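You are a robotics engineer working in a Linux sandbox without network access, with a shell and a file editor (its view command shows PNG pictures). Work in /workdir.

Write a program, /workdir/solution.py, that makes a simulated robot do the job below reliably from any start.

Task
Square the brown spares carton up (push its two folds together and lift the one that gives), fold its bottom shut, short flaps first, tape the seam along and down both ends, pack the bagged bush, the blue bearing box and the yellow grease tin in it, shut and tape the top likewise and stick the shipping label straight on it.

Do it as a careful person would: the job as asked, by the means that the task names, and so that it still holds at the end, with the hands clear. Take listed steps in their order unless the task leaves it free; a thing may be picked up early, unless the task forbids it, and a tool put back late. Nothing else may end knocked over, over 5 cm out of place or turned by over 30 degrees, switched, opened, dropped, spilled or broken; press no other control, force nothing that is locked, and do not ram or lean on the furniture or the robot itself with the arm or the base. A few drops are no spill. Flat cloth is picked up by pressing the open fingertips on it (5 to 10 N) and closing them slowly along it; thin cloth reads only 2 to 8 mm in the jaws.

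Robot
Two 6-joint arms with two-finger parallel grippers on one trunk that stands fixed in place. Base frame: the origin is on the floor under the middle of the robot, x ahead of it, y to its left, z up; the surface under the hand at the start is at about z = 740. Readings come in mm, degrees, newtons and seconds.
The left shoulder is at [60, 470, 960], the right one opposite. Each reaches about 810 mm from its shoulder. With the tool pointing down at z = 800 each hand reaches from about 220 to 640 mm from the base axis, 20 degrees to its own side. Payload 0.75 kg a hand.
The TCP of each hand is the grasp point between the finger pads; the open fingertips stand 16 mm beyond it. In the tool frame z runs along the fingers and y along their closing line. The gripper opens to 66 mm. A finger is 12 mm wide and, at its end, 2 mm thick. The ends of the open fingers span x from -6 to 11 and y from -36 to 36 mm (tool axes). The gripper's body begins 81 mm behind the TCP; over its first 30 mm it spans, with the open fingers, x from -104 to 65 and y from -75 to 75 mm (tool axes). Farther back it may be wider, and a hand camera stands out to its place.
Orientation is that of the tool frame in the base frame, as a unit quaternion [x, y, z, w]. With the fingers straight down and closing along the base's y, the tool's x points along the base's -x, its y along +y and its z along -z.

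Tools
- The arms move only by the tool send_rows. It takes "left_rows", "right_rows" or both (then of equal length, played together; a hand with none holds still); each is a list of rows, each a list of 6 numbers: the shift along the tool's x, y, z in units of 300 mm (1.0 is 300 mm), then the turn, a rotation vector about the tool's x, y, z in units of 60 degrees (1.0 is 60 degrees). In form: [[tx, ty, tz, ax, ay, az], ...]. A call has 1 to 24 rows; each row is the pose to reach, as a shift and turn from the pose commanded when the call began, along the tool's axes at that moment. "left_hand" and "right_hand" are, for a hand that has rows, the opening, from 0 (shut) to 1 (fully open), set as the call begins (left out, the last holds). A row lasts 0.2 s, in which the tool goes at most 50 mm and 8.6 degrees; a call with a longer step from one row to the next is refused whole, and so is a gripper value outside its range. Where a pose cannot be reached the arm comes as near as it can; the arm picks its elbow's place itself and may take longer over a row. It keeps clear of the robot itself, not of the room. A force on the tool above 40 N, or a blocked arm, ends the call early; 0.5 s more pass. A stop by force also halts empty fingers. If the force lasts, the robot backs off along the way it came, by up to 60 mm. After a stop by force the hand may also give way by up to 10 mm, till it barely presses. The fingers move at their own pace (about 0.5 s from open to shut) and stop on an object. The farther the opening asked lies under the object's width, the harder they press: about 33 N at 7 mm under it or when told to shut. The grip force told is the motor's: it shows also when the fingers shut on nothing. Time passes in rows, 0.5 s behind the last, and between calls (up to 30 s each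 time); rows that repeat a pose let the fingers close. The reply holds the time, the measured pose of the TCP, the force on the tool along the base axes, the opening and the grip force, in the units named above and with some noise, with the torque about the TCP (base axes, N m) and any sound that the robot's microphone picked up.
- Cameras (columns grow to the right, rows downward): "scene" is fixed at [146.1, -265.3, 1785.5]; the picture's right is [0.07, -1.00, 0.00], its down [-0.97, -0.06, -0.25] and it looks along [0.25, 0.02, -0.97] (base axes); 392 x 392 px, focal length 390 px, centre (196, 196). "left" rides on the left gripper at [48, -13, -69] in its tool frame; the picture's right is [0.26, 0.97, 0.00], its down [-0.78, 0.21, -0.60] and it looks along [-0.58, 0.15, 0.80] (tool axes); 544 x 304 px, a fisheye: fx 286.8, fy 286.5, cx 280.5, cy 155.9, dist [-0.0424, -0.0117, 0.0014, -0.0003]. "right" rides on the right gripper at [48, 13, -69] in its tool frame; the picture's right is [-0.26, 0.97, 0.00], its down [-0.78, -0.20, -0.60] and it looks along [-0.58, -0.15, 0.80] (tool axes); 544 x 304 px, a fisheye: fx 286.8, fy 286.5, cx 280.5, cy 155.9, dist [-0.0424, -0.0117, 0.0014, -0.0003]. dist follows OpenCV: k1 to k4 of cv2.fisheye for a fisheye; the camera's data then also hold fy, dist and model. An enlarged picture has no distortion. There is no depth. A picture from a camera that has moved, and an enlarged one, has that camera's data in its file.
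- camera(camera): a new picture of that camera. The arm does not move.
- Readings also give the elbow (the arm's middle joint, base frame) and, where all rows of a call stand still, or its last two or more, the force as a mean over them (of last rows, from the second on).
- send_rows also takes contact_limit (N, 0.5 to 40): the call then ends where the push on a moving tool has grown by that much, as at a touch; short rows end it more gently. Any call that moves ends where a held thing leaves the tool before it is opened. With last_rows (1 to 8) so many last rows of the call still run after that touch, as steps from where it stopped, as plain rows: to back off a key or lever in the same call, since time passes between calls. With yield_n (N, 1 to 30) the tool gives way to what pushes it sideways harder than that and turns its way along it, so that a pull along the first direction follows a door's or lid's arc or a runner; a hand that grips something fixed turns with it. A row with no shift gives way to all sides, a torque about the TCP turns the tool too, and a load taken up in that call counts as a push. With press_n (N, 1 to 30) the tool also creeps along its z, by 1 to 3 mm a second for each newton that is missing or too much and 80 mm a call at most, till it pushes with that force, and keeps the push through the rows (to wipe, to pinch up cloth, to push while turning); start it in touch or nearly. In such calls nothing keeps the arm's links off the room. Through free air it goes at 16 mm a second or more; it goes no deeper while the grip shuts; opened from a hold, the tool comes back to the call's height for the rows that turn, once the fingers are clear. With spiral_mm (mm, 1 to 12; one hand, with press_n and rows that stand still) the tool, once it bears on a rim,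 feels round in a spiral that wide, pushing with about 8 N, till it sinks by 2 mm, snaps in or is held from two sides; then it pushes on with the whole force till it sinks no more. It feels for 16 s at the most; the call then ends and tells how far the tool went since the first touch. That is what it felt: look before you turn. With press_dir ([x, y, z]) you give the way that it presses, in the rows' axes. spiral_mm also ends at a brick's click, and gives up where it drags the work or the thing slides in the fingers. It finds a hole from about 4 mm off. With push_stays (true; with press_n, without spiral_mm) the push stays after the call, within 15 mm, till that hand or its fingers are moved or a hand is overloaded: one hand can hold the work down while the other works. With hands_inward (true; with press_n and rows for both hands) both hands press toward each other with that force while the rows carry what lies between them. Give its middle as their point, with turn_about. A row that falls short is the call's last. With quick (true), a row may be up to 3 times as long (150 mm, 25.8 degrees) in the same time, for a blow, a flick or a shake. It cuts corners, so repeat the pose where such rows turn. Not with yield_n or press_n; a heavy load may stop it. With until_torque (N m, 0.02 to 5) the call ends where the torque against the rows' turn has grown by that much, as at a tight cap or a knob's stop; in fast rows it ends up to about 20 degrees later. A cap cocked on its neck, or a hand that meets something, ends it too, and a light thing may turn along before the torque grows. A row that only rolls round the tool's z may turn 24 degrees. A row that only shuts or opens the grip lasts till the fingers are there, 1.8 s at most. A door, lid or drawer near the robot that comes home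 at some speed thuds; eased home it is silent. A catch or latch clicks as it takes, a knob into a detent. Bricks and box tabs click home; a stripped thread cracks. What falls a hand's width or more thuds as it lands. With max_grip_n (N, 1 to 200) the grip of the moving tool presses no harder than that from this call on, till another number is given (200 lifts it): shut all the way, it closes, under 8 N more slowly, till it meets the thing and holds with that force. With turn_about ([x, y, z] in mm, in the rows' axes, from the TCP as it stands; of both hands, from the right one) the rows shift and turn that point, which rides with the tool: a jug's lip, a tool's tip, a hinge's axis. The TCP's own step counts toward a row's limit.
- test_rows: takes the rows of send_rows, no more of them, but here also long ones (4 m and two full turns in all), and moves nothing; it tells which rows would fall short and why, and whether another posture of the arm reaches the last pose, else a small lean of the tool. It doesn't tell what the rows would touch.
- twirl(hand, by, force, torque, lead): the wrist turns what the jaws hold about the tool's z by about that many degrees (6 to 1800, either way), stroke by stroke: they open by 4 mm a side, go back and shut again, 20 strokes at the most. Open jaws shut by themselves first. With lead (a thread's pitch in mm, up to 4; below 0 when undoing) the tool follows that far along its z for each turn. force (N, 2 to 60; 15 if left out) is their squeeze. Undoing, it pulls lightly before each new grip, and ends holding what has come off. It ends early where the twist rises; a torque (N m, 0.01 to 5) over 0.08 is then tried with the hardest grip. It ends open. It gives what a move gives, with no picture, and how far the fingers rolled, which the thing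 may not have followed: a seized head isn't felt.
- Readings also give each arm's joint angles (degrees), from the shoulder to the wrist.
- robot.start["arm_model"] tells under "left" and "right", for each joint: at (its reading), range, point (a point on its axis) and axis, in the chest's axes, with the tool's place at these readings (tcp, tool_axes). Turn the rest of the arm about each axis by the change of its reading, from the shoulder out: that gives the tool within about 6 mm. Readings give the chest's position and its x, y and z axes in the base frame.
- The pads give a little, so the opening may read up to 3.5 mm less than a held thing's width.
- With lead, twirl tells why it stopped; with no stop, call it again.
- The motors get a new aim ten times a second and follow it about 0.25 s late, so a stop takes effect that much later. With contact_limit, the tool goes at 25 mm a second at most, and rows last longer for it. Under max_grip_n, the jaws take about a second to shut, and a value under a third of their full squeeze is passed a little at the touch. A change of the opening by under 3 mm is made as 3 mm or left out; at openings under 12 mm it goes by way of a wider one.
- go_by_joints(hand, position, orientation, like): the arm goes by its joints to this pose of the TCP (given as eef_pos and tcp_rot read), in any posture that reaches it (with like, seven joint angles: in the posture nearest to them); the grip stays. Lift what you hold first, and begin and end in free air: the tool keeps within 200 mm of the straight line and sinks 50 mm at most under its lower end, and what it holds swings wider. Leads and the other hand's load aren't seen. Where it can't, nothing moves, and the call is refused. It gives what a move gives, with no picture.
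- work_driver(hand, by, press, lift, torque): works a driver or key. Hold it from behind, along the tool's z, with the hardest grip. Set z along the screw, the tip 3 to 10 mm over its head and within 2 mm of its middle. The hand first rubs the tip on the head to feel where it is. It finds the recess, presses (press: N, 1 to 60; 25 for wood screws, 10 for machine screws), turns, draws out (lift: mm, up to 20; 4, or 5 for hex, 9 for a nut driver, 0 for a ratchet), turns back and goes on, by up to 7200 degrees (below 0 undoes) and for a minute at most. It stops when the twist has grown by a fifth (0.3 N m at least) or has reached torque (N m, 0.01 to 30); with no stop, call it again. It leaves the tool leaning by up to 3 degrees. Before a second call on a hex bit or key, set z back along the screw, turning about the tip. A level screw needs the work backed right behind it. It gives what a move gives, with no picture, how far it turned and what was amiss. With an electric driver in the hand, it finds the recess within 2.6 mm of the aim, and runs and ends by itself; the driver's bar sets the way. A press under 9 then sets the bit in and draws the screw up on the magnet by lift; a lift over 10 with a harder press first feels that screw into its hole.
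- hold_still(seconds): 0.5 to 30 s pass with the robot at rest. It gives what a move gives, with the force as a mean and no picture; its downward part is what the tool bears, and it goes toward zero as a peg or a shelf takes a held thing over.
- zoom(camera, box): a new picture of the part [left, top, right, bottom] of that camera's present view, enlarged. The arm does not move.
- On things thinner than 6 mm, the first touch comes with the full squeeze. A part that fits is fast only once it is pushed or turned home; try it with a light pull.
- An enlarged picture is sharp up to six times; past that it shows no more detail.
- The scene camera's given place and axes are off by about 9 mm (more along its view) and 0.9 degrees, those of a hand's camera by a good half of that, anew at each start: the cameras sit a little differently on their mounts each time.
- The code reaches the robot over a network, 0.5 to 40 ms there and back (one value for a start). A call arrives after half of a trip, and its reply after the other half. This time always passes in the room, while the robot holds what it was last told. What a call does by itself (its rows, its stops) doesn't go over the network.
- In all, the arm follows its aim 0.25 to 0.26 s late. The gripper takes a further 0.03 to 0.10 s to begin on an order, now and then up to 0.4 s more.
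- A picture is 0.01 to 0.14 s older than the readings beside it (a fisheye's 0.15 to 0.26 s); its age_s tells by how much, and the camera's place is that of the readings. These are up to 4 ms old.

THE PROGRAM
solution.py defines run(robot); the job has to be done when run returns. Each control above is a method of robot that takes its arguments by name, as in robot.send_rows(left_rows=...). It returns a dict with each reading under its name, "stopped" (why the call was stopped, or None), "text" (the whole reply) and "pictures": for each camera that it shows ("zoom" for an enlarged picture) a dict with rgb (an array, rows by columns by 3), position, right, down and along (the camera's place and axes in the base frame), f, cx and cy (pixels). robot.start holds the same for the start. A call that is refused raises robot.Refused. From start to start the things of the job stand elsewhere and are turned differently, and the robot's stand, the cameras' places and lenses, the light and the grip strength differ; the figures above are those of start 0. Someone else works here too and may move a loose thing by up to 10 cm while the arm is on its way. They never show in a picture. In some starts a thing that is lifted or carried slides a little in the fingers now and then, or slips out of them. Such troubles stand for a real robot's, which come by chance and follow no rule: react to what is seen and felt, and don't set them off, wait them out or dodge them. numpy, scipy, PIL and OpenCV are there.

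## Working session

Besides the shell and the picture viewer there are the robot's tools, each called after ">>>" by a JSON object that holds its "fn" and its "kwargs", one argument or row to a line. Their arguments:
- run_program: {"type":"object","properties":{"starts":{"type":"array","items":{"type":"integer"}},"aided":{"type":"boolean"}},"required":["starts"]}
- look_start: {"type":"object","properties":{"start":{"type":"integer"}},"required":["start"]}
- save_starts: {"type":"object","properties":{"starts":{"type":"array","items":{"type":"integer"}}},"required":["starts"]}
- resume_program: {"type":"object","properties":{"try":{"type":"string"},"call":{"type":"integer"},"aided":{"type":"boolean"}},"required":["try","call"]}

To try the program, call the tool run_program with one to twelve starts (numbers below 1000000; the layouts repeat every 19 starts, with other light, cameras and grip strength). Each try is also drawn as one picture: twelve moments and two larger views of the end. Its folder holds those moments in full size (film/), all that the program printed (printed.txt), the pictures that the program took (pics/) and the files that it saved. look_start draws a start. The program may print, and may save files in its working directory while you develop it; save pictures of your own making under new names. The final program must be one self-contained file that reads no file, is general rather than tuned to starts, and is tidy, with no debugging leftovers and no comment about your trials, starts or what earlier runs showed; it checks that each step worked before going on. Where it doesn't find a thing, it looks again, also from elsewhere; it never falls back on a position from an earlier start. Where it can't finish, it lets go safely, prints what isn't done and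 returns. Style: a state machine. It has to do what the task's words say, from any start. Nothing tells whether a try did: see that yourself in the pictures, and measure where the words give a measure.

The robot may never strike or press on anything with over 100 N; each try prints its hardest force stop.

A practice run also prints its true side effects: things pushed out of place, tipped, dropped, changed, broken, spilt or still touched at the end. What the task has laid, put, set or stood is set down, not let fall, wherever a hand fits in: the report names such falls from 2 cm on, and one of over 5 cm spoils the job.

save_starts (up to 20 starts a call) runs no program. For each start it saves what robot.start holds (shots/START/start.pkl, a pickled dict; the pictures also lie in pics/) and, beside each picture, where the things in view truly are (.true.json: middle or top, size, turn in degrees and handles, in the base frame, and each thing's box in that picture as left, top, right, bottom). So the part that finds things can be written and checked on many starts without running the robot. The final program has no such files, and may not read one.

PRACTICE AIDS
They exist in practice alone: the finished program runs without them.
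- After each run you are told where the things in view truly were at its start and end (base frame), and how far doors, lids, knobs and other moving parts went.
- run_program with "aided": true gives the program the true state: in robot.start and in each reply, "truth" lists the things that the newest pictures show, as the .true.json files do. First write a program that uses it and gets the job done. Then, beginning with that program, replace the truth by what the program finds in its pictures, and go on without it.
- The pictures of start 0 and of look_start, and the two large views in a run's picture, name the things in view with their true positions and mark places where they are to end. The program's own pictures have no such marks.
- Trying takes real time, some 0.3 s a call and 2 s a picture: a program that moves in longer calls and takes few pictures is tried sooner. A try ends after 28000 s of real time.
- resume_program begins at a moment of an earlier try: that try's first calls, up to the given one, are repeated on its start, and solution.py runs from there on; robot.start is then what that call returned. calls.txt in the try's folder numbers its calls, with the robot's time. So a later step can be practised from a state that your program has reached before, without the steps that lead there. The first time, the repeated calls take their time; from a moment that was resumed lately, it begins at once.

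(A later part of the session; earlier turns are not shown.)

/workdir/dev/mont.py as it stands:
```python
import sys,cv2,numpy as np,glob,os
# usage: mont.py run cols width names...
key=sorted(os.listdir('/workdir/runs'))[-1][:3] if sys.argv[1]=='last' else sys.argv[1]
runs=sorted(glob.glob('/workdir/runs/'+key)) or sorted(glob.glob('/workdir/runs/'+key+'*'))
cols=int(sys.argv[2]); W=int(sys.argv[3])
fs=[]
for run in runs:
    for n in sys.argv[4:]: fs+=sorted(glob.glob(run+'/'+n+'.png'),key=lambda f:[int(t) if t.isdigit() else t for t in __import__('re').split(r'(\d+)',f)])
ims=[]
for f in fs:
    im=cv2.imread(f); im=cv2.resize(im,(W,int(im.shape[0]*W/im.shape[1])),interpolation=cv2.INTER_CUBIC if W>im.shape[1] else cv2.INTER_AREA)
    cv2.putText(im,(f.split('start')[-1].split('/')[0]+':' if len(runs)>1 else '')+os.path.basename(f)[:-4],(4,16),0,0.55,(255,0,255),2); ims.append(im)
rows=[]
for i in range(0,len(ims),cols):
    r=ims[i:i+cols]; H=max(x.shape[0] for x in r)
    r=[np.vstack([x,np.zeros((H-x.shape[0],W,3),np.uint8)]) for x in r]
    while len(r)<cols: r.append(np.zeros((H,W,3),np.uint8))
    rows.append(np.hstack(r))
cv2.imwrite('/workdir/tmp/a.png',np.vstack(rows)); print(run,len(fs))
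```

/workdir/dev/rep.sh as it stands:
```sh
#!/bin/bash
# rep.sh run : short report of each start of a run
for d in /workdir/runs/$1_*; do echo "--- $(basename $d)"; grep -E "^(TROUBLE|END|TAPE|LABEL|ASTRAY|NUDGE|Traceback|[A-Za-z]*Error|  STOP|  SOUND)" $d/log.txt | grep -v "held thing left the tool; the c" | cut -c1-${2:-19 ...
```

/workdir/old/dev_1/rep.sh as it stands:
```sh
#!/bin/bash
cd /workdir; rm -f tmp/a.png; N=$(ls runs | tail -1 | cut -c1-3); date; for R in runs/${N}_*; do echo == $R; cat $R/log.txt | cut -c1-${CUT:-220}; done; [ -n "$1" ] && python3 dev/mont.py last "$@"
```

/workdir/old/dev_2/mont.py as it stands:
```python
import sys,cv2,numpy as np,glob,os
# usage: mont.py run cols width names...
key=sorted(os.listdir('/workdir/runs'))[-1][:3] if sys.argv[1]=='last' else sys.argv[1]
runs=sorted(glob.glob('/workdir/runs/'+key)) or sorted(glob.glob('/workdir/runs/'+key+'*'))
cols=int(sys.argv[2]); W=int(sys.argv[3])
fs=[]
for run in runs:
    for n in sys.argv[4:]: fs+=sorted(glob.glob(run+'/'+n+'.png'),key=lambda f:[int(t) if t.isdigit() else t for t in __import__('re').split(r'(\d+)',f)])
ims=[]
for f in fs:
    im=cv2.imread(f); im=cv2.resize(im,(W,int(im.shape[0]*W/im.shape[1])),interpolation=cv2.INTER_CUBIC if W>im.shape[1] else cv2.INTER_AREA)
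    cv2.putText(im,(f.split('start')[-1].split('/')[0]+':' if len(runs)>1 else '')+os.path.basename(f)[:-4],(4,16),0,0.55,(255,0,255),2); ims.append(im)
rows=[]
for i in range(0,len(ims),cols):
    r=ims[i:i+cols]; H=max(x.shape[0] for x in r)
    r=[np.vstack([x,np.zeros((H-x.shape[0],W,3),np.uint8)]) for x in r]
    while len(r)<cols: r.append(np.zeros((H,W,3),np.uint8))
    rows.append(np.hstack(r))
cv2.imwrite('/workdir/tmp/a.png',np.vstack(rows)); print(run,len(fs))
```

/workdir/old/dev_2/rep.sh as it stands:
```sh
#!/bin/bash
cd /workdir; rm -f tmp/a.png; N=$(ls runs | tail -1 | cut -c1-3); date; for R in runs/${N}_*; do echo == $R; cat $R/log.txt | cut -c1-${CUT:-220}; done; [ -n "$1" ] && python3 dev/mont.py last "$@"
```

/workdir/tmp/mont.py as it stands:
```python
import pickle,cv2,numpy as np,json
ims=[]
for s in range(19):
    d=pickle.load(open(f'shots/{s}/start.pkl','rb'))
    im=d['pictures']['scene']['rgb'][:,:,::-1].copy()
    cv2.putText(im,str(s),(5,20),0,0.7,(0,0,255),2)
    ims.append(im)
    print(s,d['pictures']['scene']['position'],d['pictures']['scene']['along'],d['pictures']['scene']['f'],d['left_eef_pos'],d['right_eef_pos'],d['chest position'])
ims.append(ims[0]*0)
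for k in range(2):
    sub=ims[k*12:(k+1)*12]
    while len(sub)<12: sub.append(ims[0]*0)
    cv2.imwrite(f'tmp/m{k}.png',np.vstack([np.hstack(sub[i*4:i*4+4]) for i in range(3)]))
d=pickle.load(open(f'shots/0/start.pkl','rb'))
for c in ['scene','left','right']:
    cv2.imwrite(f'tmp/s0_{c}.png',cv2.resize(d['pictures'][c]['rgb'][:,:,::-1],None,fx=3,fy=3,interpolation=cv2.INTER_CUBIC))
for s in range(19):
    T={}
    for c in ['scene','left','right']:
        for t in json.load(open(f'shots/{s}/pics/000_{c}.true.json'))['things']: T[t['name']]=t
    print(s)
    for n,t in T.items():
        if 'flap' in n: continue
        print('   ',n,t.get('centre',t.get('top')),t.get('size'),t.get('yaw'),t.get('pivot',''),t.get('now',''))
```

>>> {"fn": "run_program", "kwargs": {
  "starts": [0,3,5,7,13,18],
  "aided": true
}}

```text
start 0: the program ran to its end; ended at 983 s after 584 calls; force stops 1, the hardest at 41 N; side effects: none; picture: runs/070_start0/film.png
truly, at the start (base frame, mm): brown spares carton middle [386.0, -213.0, 742.0], turned -79.0 degrees; bagged bush middle [295.0, 28.0, 760.0], turned -78.0 degrees; brown spares carton inside top [343.0, -222.0, 828.0], turned -79.0 degrees; blue bearing box middle [350.0, 136.0, 751.0], turned -157.0 degrees; yellow grease tin middle [474.0, 160.0, 755.0], turned 13.0 degrees; shipping label middle [515.0, 11.0, 815.0], turned -75.0 degrees; brown spares carton left wall middle [380.0, -179.0, 749.0], turned to 2.0 degrees (shut 90.0, open 0.0); brown spares carton back wall middle [418.0, -380.0, 752.0], turned to 178.0 degrees (shut 90.0, open 0.0); brown spares carton left bottom flap middle [291.0, -196.0, 749.0], turned to 0.0 degrees (shut 90.0, open 0.0); brown spares carton front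 bottom flap middle [294.0, -231.0, 742.0], turned to 0.0 degrees (shut 90.0, open 0.0); brown spares carton left top flap middle [468.0, -162.0, 749.0], turned to 0.0 degrees (shut 90.0, open 0.0); brown spares carton front top flap middle [479.0, -196.0, 742.0], turned to 0.0 degrees (shut 90.0, open 0.0); brown spares carton back bottom flap middle [326.0, -398.0, 752.0], turned to 0.0 degrees (shut 90.0, open 0.0); brown spares carton back top flap middle [511.0, -363.0, 752.0], turned to 0.0 degrees (shut 90.0, open 0.0); label feeder middle [540.0, 18.0, 777.0], turned -75.0 degrees; carton leaflet middle [740.0, -391.0, 873.0], turned -95.0 degrees
truly, at the end (base frame, mm): brown spares carton middle [437.0, -148.0, 792.0], turned -63.0 degrees; shipping label middle [396.0, -175.0, 845.0], turned -154.0 degrees; red tape gun middle [460.0, -616.0, 769.0], turned 8.0 degrees
truly, parts that move: brown spares carton left wall turns from 90 (shut) to 0 (open) degrees: 2 at the start, 2 to 135.1 on the way, 88.1 at the end; brown spares carton back wall turns from 90 (shut) to 0 (open) degrees: 178 at the start, 45 to 178 on the way, 91.9 at the end; brown spares carton left bottom flap turns from 90 (shut) to 0 (open) degrees: 0 at the start, 0 to 172 on the way, 89.7 at the end; brown spares carton front bottom flap turns from 90 (shut) to 0 (open) degrees: 0 at the start, 0 to 90.3 on the way, 90 at the end; brown spares carton left top flap turns from 90 (shut) to 0 (open) degrees: 0 at the start, 0 to 172 on the way, 90 at the end; brown spares carton front top flap turns from 90 (shut) to 0 (open) degrees: 0 at the start, 0 to 90.3 on the way, 90.2 at the end; brown spares carton back bottom flap turns from 90 (shut) to 0 (open) degrees: 0 at the start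, 0 to 90.3 on the way, 90 at the end; brown spares carton back top flap turns from 90 (shut) to 0 (open) degrees: 0 at the start, -1.4 to 90.3 on the way, 89.8 at the end
tape: the tape gun has slipped in the jaws
Done.

start 3: the program ran to its end; ended at 435 s after 265 calls; force stops 0; side effects: spares carton left is still touched; picture: runs/070_start3/film.png
truly, at the start (base frame, mm): brown spares carton middle [420.0, -95.0, 742.0], turned -90.0 degrees; bagged bush middle [327.0, 292.0, 760.0], turned -130.0 degrees; brown spares carton inside top [375.0, -95.0, 828.0], turned -90.0 degrees; blue bearing box middle [441.0, 125.0, 751.0], turned -31.0 degrees; yellow grease tin middle [447.0, 219.0, 755.0], turned 13.0 degrees; shipping label middle [550.0, 130.0, 815.0], turned -90.0 degrees; brown spares carton front bottom flap middle [326.0, -95.0, 742.0], turned to 0.0 degrees (shut 90.0, open 0.0); brown spares carton left bottom flap middle [330.0, -60.0, 749.0], turned to 0.0 degrees (shut 90.0, open 0.0); brown spares carton back bottom flap middle [326.0, -265.0, 752.0], turned to 0.0 degrees (shut 90.0, open 0.0); brown spares carton left wall middle [420.0, -60.0, 749.0], turned to 2.0 degrees (shut 90.0, open 0.0); brown spares carton back wall middle [420.0, -265.0, 752.0], turned to 178.0 degrees (shut 90.0, open 0.0); brown spares carton left top flap middle [510.0, -60.0, 749.0], turned to 0.0 degrees (shut 90.0, open 0.0); brown spares carton front top flap middle [514.0, -95.0, 742.0], turned to 0.0 degrees (shut 90.0, open 0.0); brown spares carton back top flap middle [514.0, -265.0, 752.0], turned to 0.0 degrees (shut 90.0, open 0.0); label feeder middle [576.0, 130.0, 777.0], turned -90.0 degrees
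truly, at the end (base frame, mm): brown spares carton middle [288.0, -32.0, 876.0], turned -22.0 degrees; bagged bush middle [327.0, 292.0, 760.0], turned -130.0 degrees; brown spares carton inside top [320.0, 49.0, 921.0], turned -22.0 degrees; blue bearing box middle [441.0, 126.0, 751.0], turned -30.0 degrees; yellow grease tin middle [447.0, 219.0, 755.0], turned 13.0 degrees; shipping label middle [550.0, 130.0, 815.0], turned -90.0 degrees; green tote tag middle [320.0, 705.0, 783.0], turned -90.0 degrees; brown spares carton back bottom flap middle [340.0, 110.0, 964.0], turned to 31.4 degrees (shut 90.0, open 0.0); brown spares carton back wall middle [348.0, 131.0, 876.0], turned to 88.9 degrees (shut 90.0, open 0.0); cross divider middle [485.0, 668.0, 768.0], turned 0.0 degrees; brown spares carton left bottom flap middle [245.0, 79.0, 925.0], turned to 87.6 degrees (shut 90.0, open 0.0); brown spares carton left wall middle [205.0, 94.0, 876.0], turned to 91.1 degrees (shut 90.0, open 0.0); cross divider middle [485.0, 716.0, 768.0], turned 0.0 degrees; divider stand middle [433.0, 740.0, 753.0], turned -90.0 degrees; brown spares carton back top flap middle [348.0, 130.0, 783.0], turned to 1.1 degrees (shut 90.0, open 0.0)
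truly, parts that move: brown spares carton front bottom flap turns from 90 (shut) to 0 (open) degrees: 0 at the start, 0 to 90.3 on the way, 51.9 at the end; brown spares carton left bottom flap turns from 90 (shut) to 0 (open) degrees: 0 at the start, 0 to 172 on the way, 87.6 at the end; brown spares carton back bottom flap turns from 90 (shut) to 0 (open) degrees: 0 at the start, 0 to 56.8 on the way, 31.4 at the end; brown spares carton left wall turns from 90 (shut) to 0 (open) degrees: 2 at the start, 2 to 135.1 on the way, 91.1 at the end; brown spares carton back wall turns from 90 (shut) to 0 (open) degrees: 178 at the start, 45 to 178 on the way, 88.9 at the end; brown spares carton left top flap turns from 90 (shut) to 0 (open) degrees: 0 at the start, -0.1 to 0 on the way, -0.1 at the end; brown spares carton front top flap turns from 90 (shut) to 0 (open) degrees: 0 at the start, -0.4 to 9.9 on the way, 0.2 at the end; brown spares carton back top flap turns from 90 (shut) to 0 (open) degrees: 0 at the start, -12.7 to 4.8 on the way, 1.1 at the end
tape: stopped in row 12 (left hand): the held thing left the tool; the commanded pose is now the measured one
ready_gun: the tape gun is not to be seen
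ready_gun: the arms find no clear way to turn the carton
ready_gun: the arms find no clear way to turn the carton
ready_gun: the arms find no clear way to turn the carton
Not done: shut and tape its bottom; pack the bagged bush; pack the blue bearing box; pack the yellow grease tin; shut and tape its top; stick the label on

start 5: the program ran to its end; ended at 902 s after 536 calls; force stops 0; side effects: none; picture: runs/070_start5/film.png
truly, at the start (base frame, mm): brown spares carton middle [420.0, -195.0, 742.0], turned -90.0 degrees; bagged bush middle [473.0, 161.0, 760.0], turned -51.0 degrees; brown spares carton inside top [375.0, -195.0, 828.0], turned -90.0 degrees; blue bearing box middle [450.0, 46.0, 751.0], turned 78.0 degrees; yellow grease tin middle [334.0, 78.0, 755.0], turned 122.0 degrees; shipping label middle [550.0, 30.0, 815.0], turned -90.0 degrees; brown spares carton left bottom flap middle [330.0, -160.0, 749.0], turned to 0.0 degrees (shut 90.0, open 0.0); brown spares carton front bottom flap middle [326.0, -195.0, 742.0], turned to 0.0 degrees (shut 90.0, open 0.0); brown spares carton left wall middle [420.0, -160.0, 749.0], turned to 2.0 degrees (shut 90.0, open 0.0); brown spares carton back bottom flap middle [326.0, -365.0, 752.0], turned to 0.0 degrees (shut 90.0, open 0.0); brown spares carton back wall middle [420.0, -365.0, 752.0], turned to 178.0 degrees (shut 90.0, open 0.0); label feeder middle [576.0, 30.0, 777.0], turned -90.0 degrees; brown spares carton left top flap middle [510.0, -160.0, 749.0], turned to 0.0 degrees (shut 90.0, open 0.0); brown spares carton front top flap middle [514.0, -195.0, 742.0], turned to 0.0 degrees (shut 90.0, open 0.0); brown spares carton back top flap middle [514.0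, -365.0, 752.0], turned to 0.0 degrees (shut 90.0, open 0.0)
truly, at the end (base frame, mm): brown spares carton middle [460.0, -138.0, 792.0], turned -60.0 degrees; shipping label middle [349.0, -206.0, 845.0], turned -149.0 degrees; red tape gun middle [451.0, -620.0, 769.0], turned 8.0 degrees
truly, parts that move: brown spares carton left bottom flap turns from 90 (shut) to 0 (open) degrees: 0 at the start, 0 to 172 on the way, 89.7 at the end; brown spares carton front bottom flap turns from 90 (shut) to 0 (open) degrees: 0 at the start, 0 to 90.3 on the way, 90 at the end; brown spares carton left wall turns from 90 (shut) to 0 (open) degrees: 2 at the start, 2 to 135.1 on the way, 87.8 at the end; brown spares carton back bottom flap turns from 90 (shut) to 0 (open) degrees: 0 at the start, 0 to 90.3 on the way, 90 at the end; brown spares carton back wall turns from 90 (shut) to 0 (open) degrees: 178 at the start, 45 to 178 on the way, 92.2 at the end; brown spares carton left top flap turns from 90 (shut) to 0 (open) degrees: 0 at the start, 0 to 172 on the way, 90 at the end; brown spares carton front top flap turns from 90 (shut) to 0 (open) degrees: 0 at the start, 0 to 90.3 on the way, 90.2 at the end; brown spares carton back top flap turns from 90 (shut) to 0 (open) degrees: 0 at the start, -0.3 to 90.3 on the way, 89.8 at the end
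ready_gun: there is no way to lead the tape gun over the carton
Done.

start 7: the program ran to its end; ended at 873 s after 524 calls; force stops 1, the hardest at 40 N; side effects: none; picture: runs/070_start7/film.png
truly, at the start (base frame, mm): brown spares carton middle [420.0, -145.0, 742.0], turned -90.0 degrees; bagged bush middle [479.0, 24.0, 760.0], turned 2.0 degrees; brown spares carton inside top [375.0, -145.0, 828.0], turned -90.0 degrees; blue bearing box middle [333.0, 129.0, 751.0], turned 61.0 degrees; yellow grease tin middle [444.0, 146.0, 755.0], turned 51.0 degrees; shipping label middle [550.0, 80.0, 815.0], turned -90.0 degrees; brown spares carton back bottom flap middle [326.0, -315.0, 752.0], turned to 0.0 degrees (shut 90.0, open 0.0); brown spares carton front bottom flap middle [326.0, -145.0, 742.0], turned to 0.0 degrees (shut 90.0, open 0.0); brown spares carton back wall middle [420.0, -315.0, 752.0], turned to 178.0 degrees (shut 90.0, open 0.0); brown spares carton left bottom flap middle [330.0, -110.0, 749.0], turned to 0.0 degrees (shut 90.0, open 0.0); brown spares carton left wall middle [420.0, -110.0, 749.0], turned to 2.0 degrees (shut 90.0, open 0.0); brown spares carton back top flap middle [514.0, -315.0, 752.0], turned to 0.0 degrees (shut 90.0, open 0.0); brown spares carton front top flap middle [514.0, -145.0, 742.0], turned to 0.0 degrees (shut 90.0, open 0.0); brown spares carton left top flap middle [510.0, -110.0, 749.0], turned to 0.0 degrees (shut 90.0, open 0.0); label feeder middle [576.0, 80.0, 777.0], turned -90.0 degrees; red tape gun middle [449.0, -566.0, 769.0], turned 10.0 degrees
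truly, at the end (base frame, mm): brown spares carton middle [461.0, -141.0, 792.0], turned -65.0 degrees; shipping label middle [346.0, -201.0, 845.0], turned -157.0 degrees; red tape gun middle [452.0, -569.0, 769.0], turned 9.0 degrees
truly, parts that move: brown spares carton back bottom flap turns from 90 (shut) to 0 (open) degrees: 0 at the start, 0 to 90.3 on the way, 90 at the end; brown spares carton front bottom flap turns from 90 (shut) to 0 (open) degrees: 0 at the start, 0 to 90.3 on the way, 90 at the end; brown spares carton back wall turns from 90 (shut) to 0 (open) degrees: 178 at the start, 45 to 178 on the way, 92.1 at the end; brown spares carton left bottom flap turns from 90 (shut) to 0 (open) degrees: 0 at the start, 0 to 172 on the way, 89.7 at the end; brown spares carton left wall turns from 90 (shut) to 0 (open) degrees: 2 at the start, 2 to 135.1 on the way, 87.9 at the end; brown spares carton back top flap turns from 90 (shut) to 0 (open) degrees: 0 at the start, -0.9 to 90.3 on the way, 90 at the end; brown spares carton front top flap turns from 90 (shut) to 0 (open) degrees: 0 at the start, -0.4 to 90.3 on the way, 90.2 at the end; brown spares carton left top flap turns from 90 (shut) to 0 (open) degrees: 0 at the start, 0 to 172 on the way, 90.5 at the end
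make_room: stopped in row 2 (left hand): the force on the tool passed its limit at 40 N (the readings are from after the stop); the commanded pose is now the measured one
Done.

start 13: the program ran to its end; ended at 756 s after 455 calls; force stops 1, the hardest at 44 N; side effects: none; picture: runs/070_start13/film.png
truly, at the start (base frame, mm): brown spares carton middle [370.0, -145.0, 742.0], turned -90.0 degrees; bagged bush middle [369.0, 117.0, 760.0], turned 138.0 degrees; brown spares carton inside top [325.0, -145.0, 828.0], turned -90.0 degrees; blue bearing box middle [284.0, 238.0, 751.0], turned -159.0 degrees; yellow grease tin middle [261.0, 49.0, 755.0], turned -103.0 degrees; shipping label middle [500.0, 80.0, 815.0], turned -90.0 degrees; label feeder middle [526.0, 80.0, 777.0], turned -90.0 degrees; brown spares carton left bottom flap middle [280.0, -110.0, 749.0], turned to 0.0 degrees (shut 90.0, open 0.0); brown spares carton left wall middle [370.0, -110.0, 749.0], turned to 2.0 degrees (shut 90.0, open 0.0); brown spares carton front bottom flap middle [276.0, -145.0, 742.0], turned to 0.0 degrees (shut 90.0, open 0.0); brown spares carton left top flap middle [460.0, -110.0, 749.0], turned to 0.0 degrees (shut 90.0, open 0.0); brown spares carton back bottom flap middle [276.0, -315.0, 752.0], turned to 0.0 degrees (shut 90.0, open 0.0); brown spares carton back wall middle [370.0, -315.0, 752.0], turned to 178.0 degrees (shut 90.0, open 0.0); brown spares carton front top flap middle [464.0, -145.0, 742.0], turned to 0.0 degrees (shut 90.0, open 0.0); brown spares carton back top flap middle [464.0, -315.0, 752.0], turned to 0.0 degrees (shut 90.0, open 0.0)
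truly, at the end (base frame, mm): brown spares carton middle [255.0, -255.0, 876.0], turned -51.0 degrees; bagged bush middle [369.0, 117.0, 760.0], turned 138.0 degrees; brown spares carton inside top [322.0, -200.0, 921.0], turned -51.0 degrees; blue bearing box middle [284.0, 238.0, 751.0], turned -159.0 degrees; yellow grease tin middle [261.0, 49.0, 755.0], turned -103.0 degrees; shipping label middle [500.0, 80.0, 815.0], turned -90.0 degrees
truly, parts that move: brown spares carton left bottom flap turns from 90 (shut) to 0 (open) degrees: 0 at the start, 0 to 172 on the way, 89.5 at the end; brown spares carton left wall turns from 90 (shut) to 0 (open) degrees: 2 at the start, 2 to 135 on the way, 87.9 at the end; brown spares carton front bottom flap turns from 90 (shut) to 0 (open) degrees: 0 at the start, 0 to 81.8 on the way, 47.2 at the end; brown spares carton left top flap turns from 90 (shut) to 0 (open) degrees: 0 at the start, 0 to 1.7 on the way, 1.1 at the end; brown spares carton back bottom flap turns from 90 (shut) to 0 (open) degrees: 0 at the start, -5.7 to 47.7 on the way, 21 at the end; brown spares carton back wall turns from 90 (shut) to 0 (open) degrees: 178 at the start, 45 to 178 on the way, 92.1 at the end; brown spares carton front top flap turns from 90 (shut) to 0 (open) degrees: 0 at the start, -5.5 to 14.3 on the way, 1.6 at the end; brown spares carton back top flap turns from 90 (shut) to 0 (open) degrees: 0 at the start, -9.1 to 14.2 on the way, -0.1 at the end
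tape: stopped in row 6 (left hand): the force on the tool passed its limit at 44 N (the readings are from after the stop); the commanded pose is now the measured one
fold_longs: a long flap does not go down
fold_longs: the long flaps do not lie flat
tape: the tape gun has slipped in the jaws
fold_longs: the long flaps do not lie flat
fold_longs: the long flaps do not lie flat
Not done: shut and tape its bottom; pack the bagged bush; pack the blue bearing box; pack the yellow grease tin; shut and tape its top; stick the label on

start 18: the program ran to its end; ended at 268 s after 170 calls; force stops 0; side effects: none; picture: runs/070_start18/film.png
truly, at the start (base frame, mm): brown spares carton middle [380.0, -111.0, 742.0], turned -80.0 degrees; bagged bush middle [367.0, 85.0, 760.0], turned -115.0 degrees; brown spares carton inside top [336.0, -118.0, 828.0], turned -80.0 degrees; blue bearing box middle [273.0, 157.0, 751.0], turned -152.0 degrees; yellow grease tin middle [394.0, 191.0, 755.0], turned 133.0 degrees; shipping label middle [535.0, 135.0, 815.0], turned -120.0 degrees; brown spares carton left wall middle [374.0, -76.0, 749.0], turned to 2.0 degrees (shut 90.0, open 0.0); brown spares carton front bottom flap middle [288.0, -127.0, 742.0], turned to 0.0 degrees (shut 90.0, open 0.0); brown spares carton front top flap middle [472.0, -94.0, 742.0], turned to 0.0 degrees (shut 90.0, open 0.0); brown spares carton left bottom flap middle [285.0, -92.0, 749.0], turned to 0.0 degrees (shut 90.0, open 0.0); brown spares carton left top flap middle [462.0, -60.0, 749.0], turned to 0.0 degrees (shut 90.0, open 0.0); brown spares carton back wall middle [410.0, -278.0, 752.0], turned to 178.0 degrees (shut 90.0, open 0.0); brown spares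 carton back bottom flap middle [318.0, -294.0, 752.0], turned to 0.0 degrees (shut 90.0, open 0.0); brown spares carton back top flap middle [503.0, -261.0, 752.0], turned to 0.0 degrees (shut 90.0, open 0.0); label feeder middle [558.0, 122.0, 777.0], turned -120.0 degrees; carton leaflet middle [723.0, -277.0, 873.0], turned -101.0 degrees
truly, at the end (base frame, mm): brown spares carton middle [375.0, -94.0, 742.0], turned -80.0 degrees; bagged bush middle [237.0, 74.0, 760.0], turned 94.0 degrees; brown spares carton inside top [331.0, -102.0, 828.0], turned -80.0 degrees; blue bearing box middle [273.0, 157.0, 751.0], turned -152.0 degrees; yellow grease tin middle [394.0, 191.0, 755.0], turned 133.0 degrees; shipping label middle [535.0, 135.0, 815.0], turned -120.0 degrees
truly, parts that move: brown spares carton left wall turns from 90 (shut) to 0 (open) degrees: 2 at the start, 2 to 2 on the way, 2 at the end; brown spares carton front bottom flap turns from 90 (shut) to 0 (open) degrees: 0 at the start, 0 to 0.1 on the way, 0.1 at the end; brown spares carton front top flap turns from 90 (shut) to 0 (open) degrees: 0 at the start, 0 to 0.1 on the way, 0.1 at the end; brown spares carton left bottom flap turns from 90 (shut) to 0 (open) degrees: 0 at the start, 0 to 0 on the way, 0 at the end; brown spares carton left top flap turns from 90 (shut) to 0 (open) degrees: 0 at the start, 0 to 0 on the way, 0 at the end; brown spares carton back wall turns from 90 (shut) to 0 (open) degrees: 178 at the start, 178 to 178 on the way, 178 at the end; brown spares carton back bottom flap turns from 90 (shut) to 0 (open) degrees: 0 at the start, 0 to 0 on the way, 0 at the end; brown spares carton back top flap turns from 90 (shut) to 0 (open) degrees: 0 at the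 start, 0 to 0 on the way, 0 at the end
make_room: the flat carton does not follow the hand
make_room: the flat carton does not follow the hand
make_room: the flat carton does not follow the hand
make_room: the flat carton does not follow the hand
Not done: square the carton; shut and tape its bottom; pack the bagged bush; pack the blue bearing box; pack the yellow grease tin; shut and tape its top; stick the label on
```

```bash
cd /workdir; dev/rep.sh 070 230
```

```text
--- 070_start0
TAPE [100. 100. 100.]
TROUBLE tape the tape gun has slipped in the jaws | expect:113 < tape:2057
  STOP #415 stopped in row 6 (right hand): the force on the tool passed its limit at 41 N (the readings are from after the stop); the commanded pose is now the measured one
TAPE [0. 0. 0.]
ASTRAY [-5.3 -1.   0.   0.   0.  -5.5]
TAPE [100. 100. 100.]
LABEL [36.5 -1.5  0.   0.   0.  90. ]
END t 982 calls 584 [] {'tape': 1}
--- 070_start13
  STOP #207 stopped in row 6 (left hand): the force on the tool passed its limit at 44 N (the readings are from after the stop); the commanded pose is now the measured one
TROUBLE tape stopped in row 6 (left hand): the force on the tool passed its limit at 44 N (the readings are from after the stop); the commanded pose is now the measured one | order:249 < play:303 < move:278 < go:1591 < on_top:1624
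TAPE [0. 0. 0.]
ASTRAY [ -4.5  97.8   0.    0.    0.  -26.8]
TROUBLE fold_longs a long flap does not go down | expect:113 < fold_long_flaps:1451 < fold_longs:2032
ASTRAY [-55.   -6.7   0.    0.    0.    7.3]
TROUBLE fold_longs the long flaps do not lie flat | expect:113 < fold_long_flaps:1458 < fold_longs:2032
ASTRAY [-42.5   7.3   0.    0.    0.   10.5]
TROUBLE tape the tape gun has slipped in the jaws | expect:113 < tape:2057
TAPE [0. 0. 0.]
ASTRAY [-43.3  -5.1   0.    0.    0.    6.7]
TROUBLE fold_longs the long flaps do not lie flat | expect:113 < fold_long_flaps:1458 < fold_longs:2032
ASTRAY [-42.2   2.6   0.    0.    0.    8.3]
TROUBLE fold_longs the long flaps do not lie flat | expect:113 < fold_long_flaps:1458 < fold_longs:2032
END t 756 calls 455 ['shut and tape its bottom', 'pack the bagged bush', 'pack the blue bearing box', 'pack the yellow grease tin', 'shut and tape its top', 'stick the label on'] {'tape': 2, 'fold_longs': 4}
--- 070_start18
TROUBLE make_room the flat carton does not follow the hand | expect:113 < make_room:1963
TROUBLE make_room the flat carton does not follow the hand | expect:113 < make_room:1963
TROUBLE make_room the flat carton does not follow the hand | expect:113 < make_room:1963
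TROUBLE make_room the flat carton does not follow the hand | expect:113 < make_room:1963
END t 268 calls 170 ['square the carton', 'shut and tape its bottom', 'pack the bagged bush', 'pack the blue bearing box', 'pack the yellow grease tin', 'shut and tape its top', 'stick the label on'] {'make_room': 4}
--- 070_start3
TAPE [0. 0. 0.]
ASTRAY [-34.6  93.8   0.    0.    0.  -10.5]
TROUBLE ready_gun the tape gun is not to be seen | seek:1816 < locate_gun:1851 < ready_gun:2024
ASTRAY [ 84.3 211.3   0.    0.    0.   37.8]
TROUBLE ready_gun the arms find no clear way to turn the carton | expect:113 < turn_carton:1327 < astray:2016 < ready_gun:2022
ASTRAY [ 64.8 235.5   0.    0.    0.   37.9]
TROUBLE ready_gun the arms find no clear way to turn the carton | expect:113 < turn_carton:1327 < astray:2016 < ready_gun:2022
ASTRAY [ 64.5 235.8   0.    0.    0.   37.9]
TROUBLE ready_gun the arms find no clear way to turn the carton | expect:113 < turn_carton:1327 < astray:2016 < ready_gun:2022
END t 431 calls 265 ['shut and tape its bottom', 'pack the bagged bush', 'pack the blue bearing box', 'pack the yellow grease tin', 'shut and tape its top', 'stick the label on'] {'tape': 1, 'ready_gun': 4}
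--- 070_start5
TAPE [100. 100. 100.]
TROUBLE ready_gun there is no way to lead the tape gun over the carton | expect:113 < set_gun_handy:1917 < ready_gun:2027
ASTRAY [ 5.5  5.   0.   0.   0.  -5.6]
TAPE [100. 100. 100.]
LABEL [-44.5   0.5   0.    0.    0.   90. ]
END t 902 calls 536 [] {'ready_gun': 1}
--- 070_start7
  STOP #82 stopped in row 2 (left hand): the force on the tool passed its limit at 40 N (the readings are from after the stop); the commanded pose is now the measured one
TROUBLE make_room stopped in row 2 (left hand): the force on the tool passed its limit at 40 N (the readings are from after the stop); the commanded pose is now the measured one | order:249 < play:303 < stay:306 < settle:318 < gra
TAPE [100. 100. 100.]
TAPE [100. 100. 100.]
LABEL [-43.4  -2.2   0.    0.    0.   87.9]
END t 873 calls 524 [] {'make_room': 1}
```

```bash
cd /workdir; for s in 3 13; do echo "--- $s"; grep -vE "^CHOSE|STANCE \[" runs/070_start$s/log.txt | awk '/== fold_longs/{n++} n==1' | head -44 | cut -c1-150; done
```

```text
--- 3
== fold_longs #147 t 209
   stance err [ 1.1 -1.7  0.6]
   TRUTH  carton@[ 308 -238  876] y-51.0 t90
   long 10 lag [-7.1  0.6] extra [0. 0.] [76.8 11.2 68.3] [-85.6  47.2  63.2]
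   long 30 lag [-4.3 -3.1] extra [-1.   0.1] [54.9 11.6 55.2] [-59.9  46.9  49. ]
   long 50 lag [ 2.3 -3.6] extra [-1.  -0.4] [48.9  9.9 38.3] [-44.3  47.3  34.6]
   long 70 lag [ 5.  -5.3] extra [-0.6 -1. ] [47.4  8.4 22.5] [-31.   47.4  17.3]
   long 90 lag [ 7.3 -0.9] extra [ 0.2 -1. ] [63.   3.5 10.4] [-23.8  46.8   2. ]
   long 90 lag [ 7.  -1.2] extra [ 1.4 -1. ] [63.8  2.7 10.2] [-23.2  46.5   1.7]
   long 90 lag [ 6.  -1.2] extra [ 2.6 -1. ] [65.3  3.   9.1] [-23.2  46.5   1.7]
#160 longs l p [ 419 -133  953] e [37.9 22.4  6. ] F [ 6  2 16] w 0.0 q [ 61  45  53 -16  35  24]
#160 longs r p [ 337 -172  945] e [ 0.5 -4.  -1.2] F [-7 -6 10] w 0.0 q [  23   21  100   55   84 -128]
#164 hold l p [ 332 -101  942] e [15.4  9.9 -5. ] F [ 3  2 12] w 66.0 q [ 68  32  79 -29  27  39]
#164 hold r p [ 330 -239 1023] e [-0.2 -0.8 -3.1] F [1 1 0] w 0.0 q [  14   10  101   51   97 -124]
== take_gun #164 t 235
   GUN [ 484. -498.] 10
   gun -35 (400, -580, 960) 72 37
#171 at r p [ 418 -538  758] e [ 0.4 -1.3 -0.1] F [-4  0  5] w 44.6 q [-21  24 139 132  23  20]
== tape #176 t 265
   gun in hand: roller [ -4.   -3.8 -35.6]
   INHAND mid [2.1 2.6 0.5] handle [ 2.4 -0.6 -0.2] roller~ [1.6 7.3 1.5] w 21.8 23.5
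# 181 [-165.7  -57.   -35. ] [0. 0.] roller [  -2.  -167.3  -57.1] w 21.8 felt -0.1 L [ 18.  93. 201.]
# 182 [-141.7  -57.   -35. ] [0. 0.] roller [  -2.  -143.3  -59.5] w 21.8 felt -0.5 L [ 18.  93. 201.]
# 183 [-135.7  -57.   -35. ] [5. 0.] roller [  -1.8 -134.8  -57.8] w 21.8 felt 3.1 L [ 18.  93. 201.]
# 184 [-135.7  -57.   -35. ] [7.5 0. ] roller [  -0.2 -129.5  -56.2] w 22.6 felt 4.2 L [ 17.  93. 201.]
# 185 [-135.7  -40.   -35. ] [7.5 0. ] roller [  -1.5 -124.9  -39.3] w 22.8 felt 3.4 L [ 17.  94. 200.]
# 186 [-135.7  -20.   -35. ] [7.5 0. ] roller [  -0.1 -124.5  -18.4] w 22.9 felt 3.4 L [ 17.  94. 200.]
# 187 [-135.7   -4.   -35. ] [7.5 0. ] roller [  -0.1 -123.9   -1.7] w 22.9 felt 3.2 L [ 16.  94. 200.]
# 189 [-110.2   19.    10. ] [0. 0.] roller [   2.8 -119.6   23.3] w 21.8 felt 0.7 L [ 16.  94. 201.]
# 190 [-110.2   14.    10. ] [ 0. -9.] roller [  -5.6 -121.5    9. ] w 21.8 felt 1.4 L [ 16.  94. 201.]
# 191 [-75.   9.  14.] [ 0. -9.] roller [  -7.3 -106.6    5.5] w 23.3 felt 4.3 L [ 15.  95. 201.]
# 192 [-30.    5.5  17. ] [ 0. -9.] roller [-15.5 -96.    2.4] w 23.8 felt 10.6 L [ 11.  97. 200.]
# 193 [10.   2.4 18. ] [ 0. -9.] roller [-10.  -64.   -0.4] w 25.9 felt -11.5 L [  3. 103. 187.]
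  STOP #195 stopped in row 12 (left hand): the held thing left the tool; the commanded pose is now the measured one
TROUBLE tape stopped in row 12 (left hand): the held thing left the tool; the commanded pose is now the measured one | order:249 < play:303 < move:278
  STOP #196 stopped in row 4 (left hand): the held thing left the tool; the commanded pose is now the measured one
== check_tape #200 t 310
   stance err [ 1.3 -0.5  0.5]
   TRUTH  carton@[ 224 -152  876] y-70.0 t90
TAPE [0. 0. 0.]
== ready_gun #208 t 321
   stance err [ 1.3 -0.6  0.5]
   TRUTH  carton@[ 224 -152  876] y-70.0 t90
ASTRAY [-34.6  93.8   0.    0.    0.  -10.5]
--- 13
== fold_longs #151 t 217
   stance err [-2.6  0.7 -0.3]
   TRUTH  carton@[ 286 -221  876] y-57.0 t90 pe gun@[ 399 -566  769] y10.0 t0
   long 10 lag [-1.1 -1.9] extra [0. 0.] [84.3  9.2 60.6] [-83.2  48.   61.6]
   long 30 lag [-7.  -3.5] extra [-0.2 -0.3] [57.4 11.  45.8] [-59.6  48.   49. ]
   long 50 lag [ 8.6 -3.7] extra [-1.  -0.9] [60.4 10.1 37.2] [-44.3  48.   34.5]
   long 50 lag [ 7.5 -4.6] extra [ 0.4 -1. ] [60.5 10.  35.7] [-42.8  47.9  34.5]
   long 50 lag [ 4.4 -4.6] extra [ 1.7 -1. ] [57.1 10.5 34.5] [-42.8  47.9  34.5]
   long 70 lag [ 2.  -5.7] extra [ 2.4 -1. ] [43.4 11.4 20.7] [-30.8  46.6  17. ]
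   long 90 lag [ 4.  10.6] extra [ 2.7 -1. ] [64.1  7.6  6.9] [-18.5  46.7  13.6]
   long 90 lag [ 3.3 10.4] extra [3.4 0.8] [64.6  7.4  6.3] [-17.9  46.4  13.4]
   long 90 lag [ 3.3 10.4] extra [4.  2.5] [64.6  7.4  6.3] [-17.9  46.4  13.4]
#166 longs l p [ 401 -127  951] e [37.5 20.8  3.3] F [ 6  4 14] w 0.0 q [ 63  45  51 -10  40  12]
#166 longs r p [ 322 -155  956] e [ 4.1 -1.7 10.4] F [-7 -6 23] w 0.0 q [  27   15  108   57   74 -123]
#170 hold l p [314 -89 943] e [ 8.8  7.1 -4.6] F [ 2  1 12] w 66.1 q [ 69  30  80 -18  28  22]
#170 hold r p [ 301 -224 1023] e [-1.6 -1.7 -2.8] F [ 2  1 -1] w 0.0 q [  18    2  111   51   87 -116]
== take_gun #170 t 245
   GUN [ 433. -546.] 10
   gun -35 (340, -580, 960) 70 40
#177 at r p [ 367 -588  759] e [ 0.6 -3.   1.2] F [-4  1  8] w 44.8 q [-36  23 145 117  27  20]
== tape #182 t 273
   gun in hand: roller [-1.1 -2.4 -9.9]
   INHAND mid [ 2.9  7.8 -2.2] handle [ 3.   6.8 -1.7] roller~ [ 2.7  9.3 -2.9] w 21.8 27.6
# 187 [-165.7  -57.   -35. ] [0. 0.] roller [  -3.2 -166.5  -56.9] w 21.8 felt -0.1 L [ 12.  95. 203.]
# 188 [-141.7  -57.   -35. ] [0. 0.] roller [  -3.1 -144.7  -56.1] w 21.8 felt -0.0 L [  9. 101. 182.]
# 189 [-135.7  -57.   -35. ] [5. 0.] roller [  -2.4 -122.8  -52.3] w 21.8 felt -0.1 L [  9. 101. 182.]
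# 190 [-130.7  -57.   -35. ] [5. 0.] roller [  -2.9 -119.   -51.3] w 21.8 felt 0.6 L [  9. 101. 181.]
# 191 [-125.7  -57.   -35. ] [5. 0.] roller [  -2.8 -118.5  -52.6] w 21.8 felt 1.7 L [  9. 101. 181.]
# 192 [-120.7  -57.   -35. ] [5. 0.] roller [  -2.9 -117.9  -53.5] w 21.8 felt 3.1 L [  9. 101. 180.]
# 193 [-120.7  -57.   -35. ] [7.5 0. ] roller [  -2.4 -117.4  -53.2] w 21.8 felt 4.8 L [  9. 101. 180.]
# 194 [-120.7  -40.   -35. ] [8.3 0. ] roller [  -4.6 -113.9  -38.3] w 22.1 felt 5.1 L [  9. 101. 180.]
# 195 [-120.7  -20.   -35. ] [8.3 0. ] roller [  -4.3 -112.8  -17.7] w 22.1 felt 5.4 L [  9. 101. 180.]
# 196 [-120.7   -4.   -35. ] [8.3 0. ] roller [  -4.4 -112.9   -1.5] w 22.1 felt 5.0 L [  9. 102. 180.]
# 198 [-100.   19.   10.] [0. 0.] roller [   0.3 -104.3   24.7] w 21.8 felt -0.0 L [  9. 101. 180.]
# 199 [-100.   14.   10.] [ 0. -9.] roller [  -5.9 -104.6   12.1] w 21.8 felt -0.2 L [  9. 101. 180.]
# 200 [-75.   12.1  14. ] [ 0. -9.] roller [  -8.3 -104.2    4.5] w 22.1 felt 3.7 L [  9. 101. 180.]
# 201 [-30.    4.5  17. ] [ 0. -9.] roller [ -4.6 -84.3   2.9] w 23.2 felt 6.8 L [  8. 102. 179.]
# 202 [10.   2.9 18. ] [ 0. -9.] roller [ -4.2 -77.9   2.5] w 23.8 felt -12.0 L [  8. 103. 179.]
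  STOP #207 stopped in row 6 (left hand): the force on the tool passed its limit at 44 N (the readings are from after the stop); the commanded pose is
TROUBLE tape stopped in row 6 (left hand): the force on the tool passed its limit at 44 N (the readings are from after the stop); the commanded pose i
  STOP #208 stopped in row 5 (left hand): the held thing left the tool; the commanded pose is now the measured one
== check_tape #212 t 327
   stance err [ 8.9 -1.   0.1]
   TRUTH  carton@[ 220 -104  876] y-88.0 t90
```

```bash
cd /workdir; for s in 0 5 7; do echo "--- $s"; grep -E "long [0-9]|gun in hand|INHAND|^# .*( 59\. *| -[234]5\. *)\] \[ ?-?[1-9]" runs/070_start$s/log.txt | sed -E 's/ +/ /g; s/ L \[.*//; s/^# [0-9]+ //' | cut -c1-110 | awk '/long/{ if (last!="" && $2==k) {last=$0; next}; if(last!="") print last; last=$0; k=$2; next} {if(last!=""){print last; last=""}; print}' ; done | grep -vE "long (10|30)|\-(20|40|30|45)\. (-35|59)"
```

```text
--- 0
 long 50 lag [ 5. -4.9] extra [ 0.1 -1. ] [51.2 10.6 40.1] [-43. 48.3 33.9]
 long 70 lag [-5.3 -3.7] extra [ 0.9 -1. ] [34.4 11.9 16. ] [-30.1 48.8 19.4]
 long 90 lag [-3. -0.5] extra [ 0. -1.] [32.2 11.5 -0.2] [-22.2 49.4 2.5]
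 gun in hand: roller [ 0.4 -1.2 -0.2]
 INHAND mid [2.1 3.5 2.2] handle [2.7 3.4 1.3] roller~ [1.2 3.7 3.5] w 21.8 32.7
[-135.7 -57. -35. ] [5. 0.] roller [ -0.1 -135.1 -55.3] w 21.8 felt 3.7
[-135.7 -57. -35. ] [7.1 0. ] roller [ -0.1 -135.1 -55.3] w 21.8 felt 5.2
[-135.7 -4. -35. ] [7.1 0. ] roller [ -2.2 -133.8 -5.3] w 22.0 felt 5.6
[132.6 -14. 59. ] [-5. 0.] roller [ -2.4 137.9 -16.2] w 22.0 felt 5.1
[132.6 -57. 59. ] [-5.8 0. ] roller [ -3.4 133.4 -52.8] w 22.2 felt 4.9
 long 50 lag [ 1.2 -4.4] extra [ 0.6 -1. ] [46.9 14.1 38.7] [-42.3 48.1 35.1]
 long 70 lag [-3.5 -3.2] extra [ 0.9 -1. ] [30.1 15.2 19.5] [-29.9 48.3 20. ]
 long 90 lag [-4.2 -2. ] extra [ 0.3 -1. ] [26.3 14.7 -1.4] [-21.8 48.5 0.9]
 long 50 lag [-19.9 -4.9] extra [-1. -1.] [29.7 15.4 25. ] [-41.3 46. 35.1]
 long 70 lag [-11.4 -5.4] extra [-1. -1.] [24.9 15.4 12.9] [-29.4 46.6 17.8]
 long 90 lag [-4.6 -2.3] extra [-1. -1.] [24.1 14.5 -1.8] [-22.3 48.1 0.6]
 gun in hand: roller [ 1.5 -1.7 -2.4]
 INHAND mid [3.1 4.4 0.9] handle [2.6 3.5 0.3] roller~ [3.8 5.8 1.7] w 21.8 33.2
[-135.7 -57. -35. ] [5. 0.] roller [ 2.7 -135.8 -55.9] w 21.8 felt 4.2
[-135.7 -57. -35. ] [6.4 0. ] roller [ 2.6 -135. -55.2] w 21.8 felt 4.8
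[-135.7 -57. -35. ] [7.1 0. ] roller [ 2.9 -134.3 -54.2] w 22.0 felt 5.9
[-135.7 -4. -35. ] [7.1 0. ] roller [ 2.4 -134. -5.5] w 22.0 felt 5.7
[131.3 -14. 59. ] [-5. 0.] roller [ -6. 136.2 -20. ] w 22.0 felt 5.5
[131.3 -57. 59. ] [-6.1 0. ] roller [ -7.8 132.7 -57.5] w 22.2 felt 4.6
[131.3 -57. 59. ] [-7. 0.] roller [ -7.5 133.1 -57.7] w 22.2 felt 5.1
--- 5
 long 50 lag [ 3.7 -4.7] extra [-1. -0.7] [46. 11.3 42.7] [-42.3 48.7 34.6]
 long 70 lag [-1.8 -5.1] extra [-0.4 -1. ] [35.6 12.1 19.4] [-29.5 47.6 18.1]
 long 90 lag [-1.1 -1.6] extra [-0.7 -1. ] [22.8 11.4 1.9] [-20. 48.5 1.4]
 gun in hand: roller [ 2.5 1.4 -11.5]
 INHAND mid [-0.5 1.5 3.6] handle [-0.6 2.7 3.4] roller~ [-0.2 -0.2 3.9] w 21.8 21.4
[-135.7 -57. -35. ] [5. 0.] roller [ -0.8 -134.1 -56. ] w 21.8 felt 3.7
[-135.7 -57. -35. ] [7. 0.] roller [ -0.7 -133.4 -55.2] w 22.1 felt 3.9
[-135.7 -57. -35. ] [8.8 0. ] roller [ -0.2 -128.6 -53.1] w 22.4 felt 5.2
[-135.7 -4. -35. ] [8.8 0. ] roller [ 0. -120.6 1.2] w 23.5 felt 3.7
[133.6 -14. 59. ] [-5. 0.] roller [ -1.3 133.9 -16. ] w 22.4 felt 3.1
[133.6 -57. 59. ] [-5. 0.] roller [ -2. 132.3 -53.5] w 22.4 felt 3.2
 long 50 lag [ 7. -3.6] extra [ 1.8 -1. ] [50.5 12. 43.2] [-43. 48.4 35.5]
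 long 70 lag [-11.2 -3.7] extra [ 3. -1.] [30. 14.9 11.3] [-30. 48.7 19.4]
 long 90 lag [-3.9 -2.7] extra [ 1.1 -1. ] [27.9 13.6 -1. ] [-20.5 48.6 0.2]
 gun in hand: roller [ -2.3 -1.6 -39. ]
 INHAND mid [0.8 2.5 1.8] handle [0.5 1.8 0.7] roller~ [1.2 3.5 3.4] w 21.8 22.1
[-135.7 -57. -35. ] [5. 0.] roller [ -1. -134.4 -56.5] w 21.8 felt 3.7
[-135.7 -57. -35. ] [7.1 0. ] roller [ -0.8 -132.6 -55.8] w 22.1 felt 5.5
[-135.7 -4. -35. ] [7.1 0. ] roller [ -0.9 -127.8 -3.4] w 22.4 felt 5.4
[133.3 -14. 59. ] [-5. 0.] roller [ -1.9 131.2 -15.1] w 23.1 felt 3.0
[133.3 -57. 59. ] [-5. 0.] roller [ -1.3 131.1 -53.4] w 23.1 felt 3.0
--- 7
 long 50 lag [ 1.5 -4.3] extra [-1. -0.9] [49.7 11. 36.7] [-43.1 47.9 34.7]
 long 70 lag [ 1.4 -4.9] extra [-0.7 -1. ] [38.7 10.4 21.6] [-28.9 48.1 18.6]
 long 90 lag [-1.9 -0.9] extra [-0.5 -1. ] [22. 10.9 1. ] [-20.3 48.6 2. ]
 gun in hand: roller [-1.9 0.2 -5.5]
 INHAND mid [ 2. -1.8 0.1] handle [ 2.3 -2.9 -1. ] roller~ [ 1.5 -0.2 1.8] w 21.9 30.4
[-135.7 -57. -35. ] [5. 0.] roller [ -0.2 -136. -56.2] w 21.9 felt 4.7
[-135.7 -57. -35. ] [5.8 0. ] roller [ -0.6 -135. -55.9] w 21.9 felt 4.1
[-135.7 -57. -35. ] [7.4 0. ] roller [ -1.2 -134.1 -55.4] w 21.9 felt 5.1
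[-135.7 -4. -35. ] [9.9 0. ] roller [ -1.6 -121.6 0.8] w 22.7 felt 5.2
[130.7 -14. 59. ] [-5. 0.] roller [ -2.3 133.3 -15.2] w 22.4 felt 4.3
[130.7 -14. 59. ] [-6.3 0. ] roller [ -1.3 131.1 -15.2] w 22.7 felt 4.8
[130.7 -57. 59. ] [-6.3 0. ] roller [ -1.3 126.9 -53.3] w 23.0 felt 4.8
 long 50 lag [ 3. -4.2] extra [ 0.3 -1. ] [47.2 12.9 40.7] [-40.7 48.6 36.7]
 long 70 lag [-12.7 -3. ] extra [ 0.8 -1. ] [19. 13.7 13.6] [-29.9 48.1 20.2]
 long 90 lag [-4. -1.7] extra [-1. -1.] [15.9 12.1 -1.1] [-22.4 48.8 1.1]
 gun in hand: roller [ -3.7 -4.3 -10. ]
 INHAND mid [ 3.9 -0.4 -0.7] handle [ 3.6 -1.9 -3. ] roller~ [4.4 1.7 2.6] w 21.9 30.9
[-135.7 -57. -35. ] [5. 0.] roller [ -1.9 -133.3 -54.4] w 21.9 felt 4.0
[-135.7 -57. -35. ] [6.6 0. ] roller [ -1.8 -132. -53.3] w 21.9 felt 4.8
[-135.7 -57. -35. ] [7.4 0. ] roller [ -1. -131.2 -52.7] w 22.1 felt 5.4
[-135.7 -4. -35. ] [8.5 0. ] roller [ -2.4 -124.8 -0.9] w 22.4 felt 5.5
[134. -14. 59.] [-5. 0.] roller [ -3.8 136.9 -15.3] w 22.4 felt 3.5
[134. -14. 59.] [-7.3 0. ] roller [ -2.3 129.8 -14.7] w 23.2 felt 4.0
[134. -57. 59.] [-7.3 0. ] roller [ -1.1 128.7 -50.2] w 23.2 felt 4.4grep: warning: stray \ before -
```

```bash
cd /workdir; ls runs/070_start3/v17* runs/070_start13/v18* runs/070_start0/v4[01]*r.png | grep png; python3 - <<'E'
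import glob,os,cv2,numpy as np
fs=['runs/070_start3/v178r.png','runs/070_start3/v179z.png','runs/070_start13/v184r.png','runs/070_start13/v185z.png']+sorted(glob.glob('runs/070_start0/v4[01]*r.png'))[-2:]
ims=[cv2.imread(f) for f in fs]; print(fs)
ims=[cv2.resize(i,(int(i.shape[1]*330/i.shape[0]),330)) for i in ims]
rows=[np.hstack(ims[i:i+2]) for i in (0,2,4)]; W=max(r.shape[1] for r in rows)
cv2.imwrite('tmp/a.png',np.vstack([np.pad(r,((0,0),(0,W-r.shape[1]),(0,0))) for r in rows]))
E
```

```text
runs/070_start0/v400r.png
runs/070_start0/v410r.png
runs/070_start13/v184r.png
runs/070_start13/v185z.png
runs/070_start3/v178r.png
runs/070_start3/v179z.png
['runs/070_start3/v178r.png', 'runs/070_start3/v179z.png', 'runs/070_start13/v184r.png', 'runs/070_start13/v185z.png', 'runs/070_start0/v400r.png', 'runs/070_start0/v410r.png']
```

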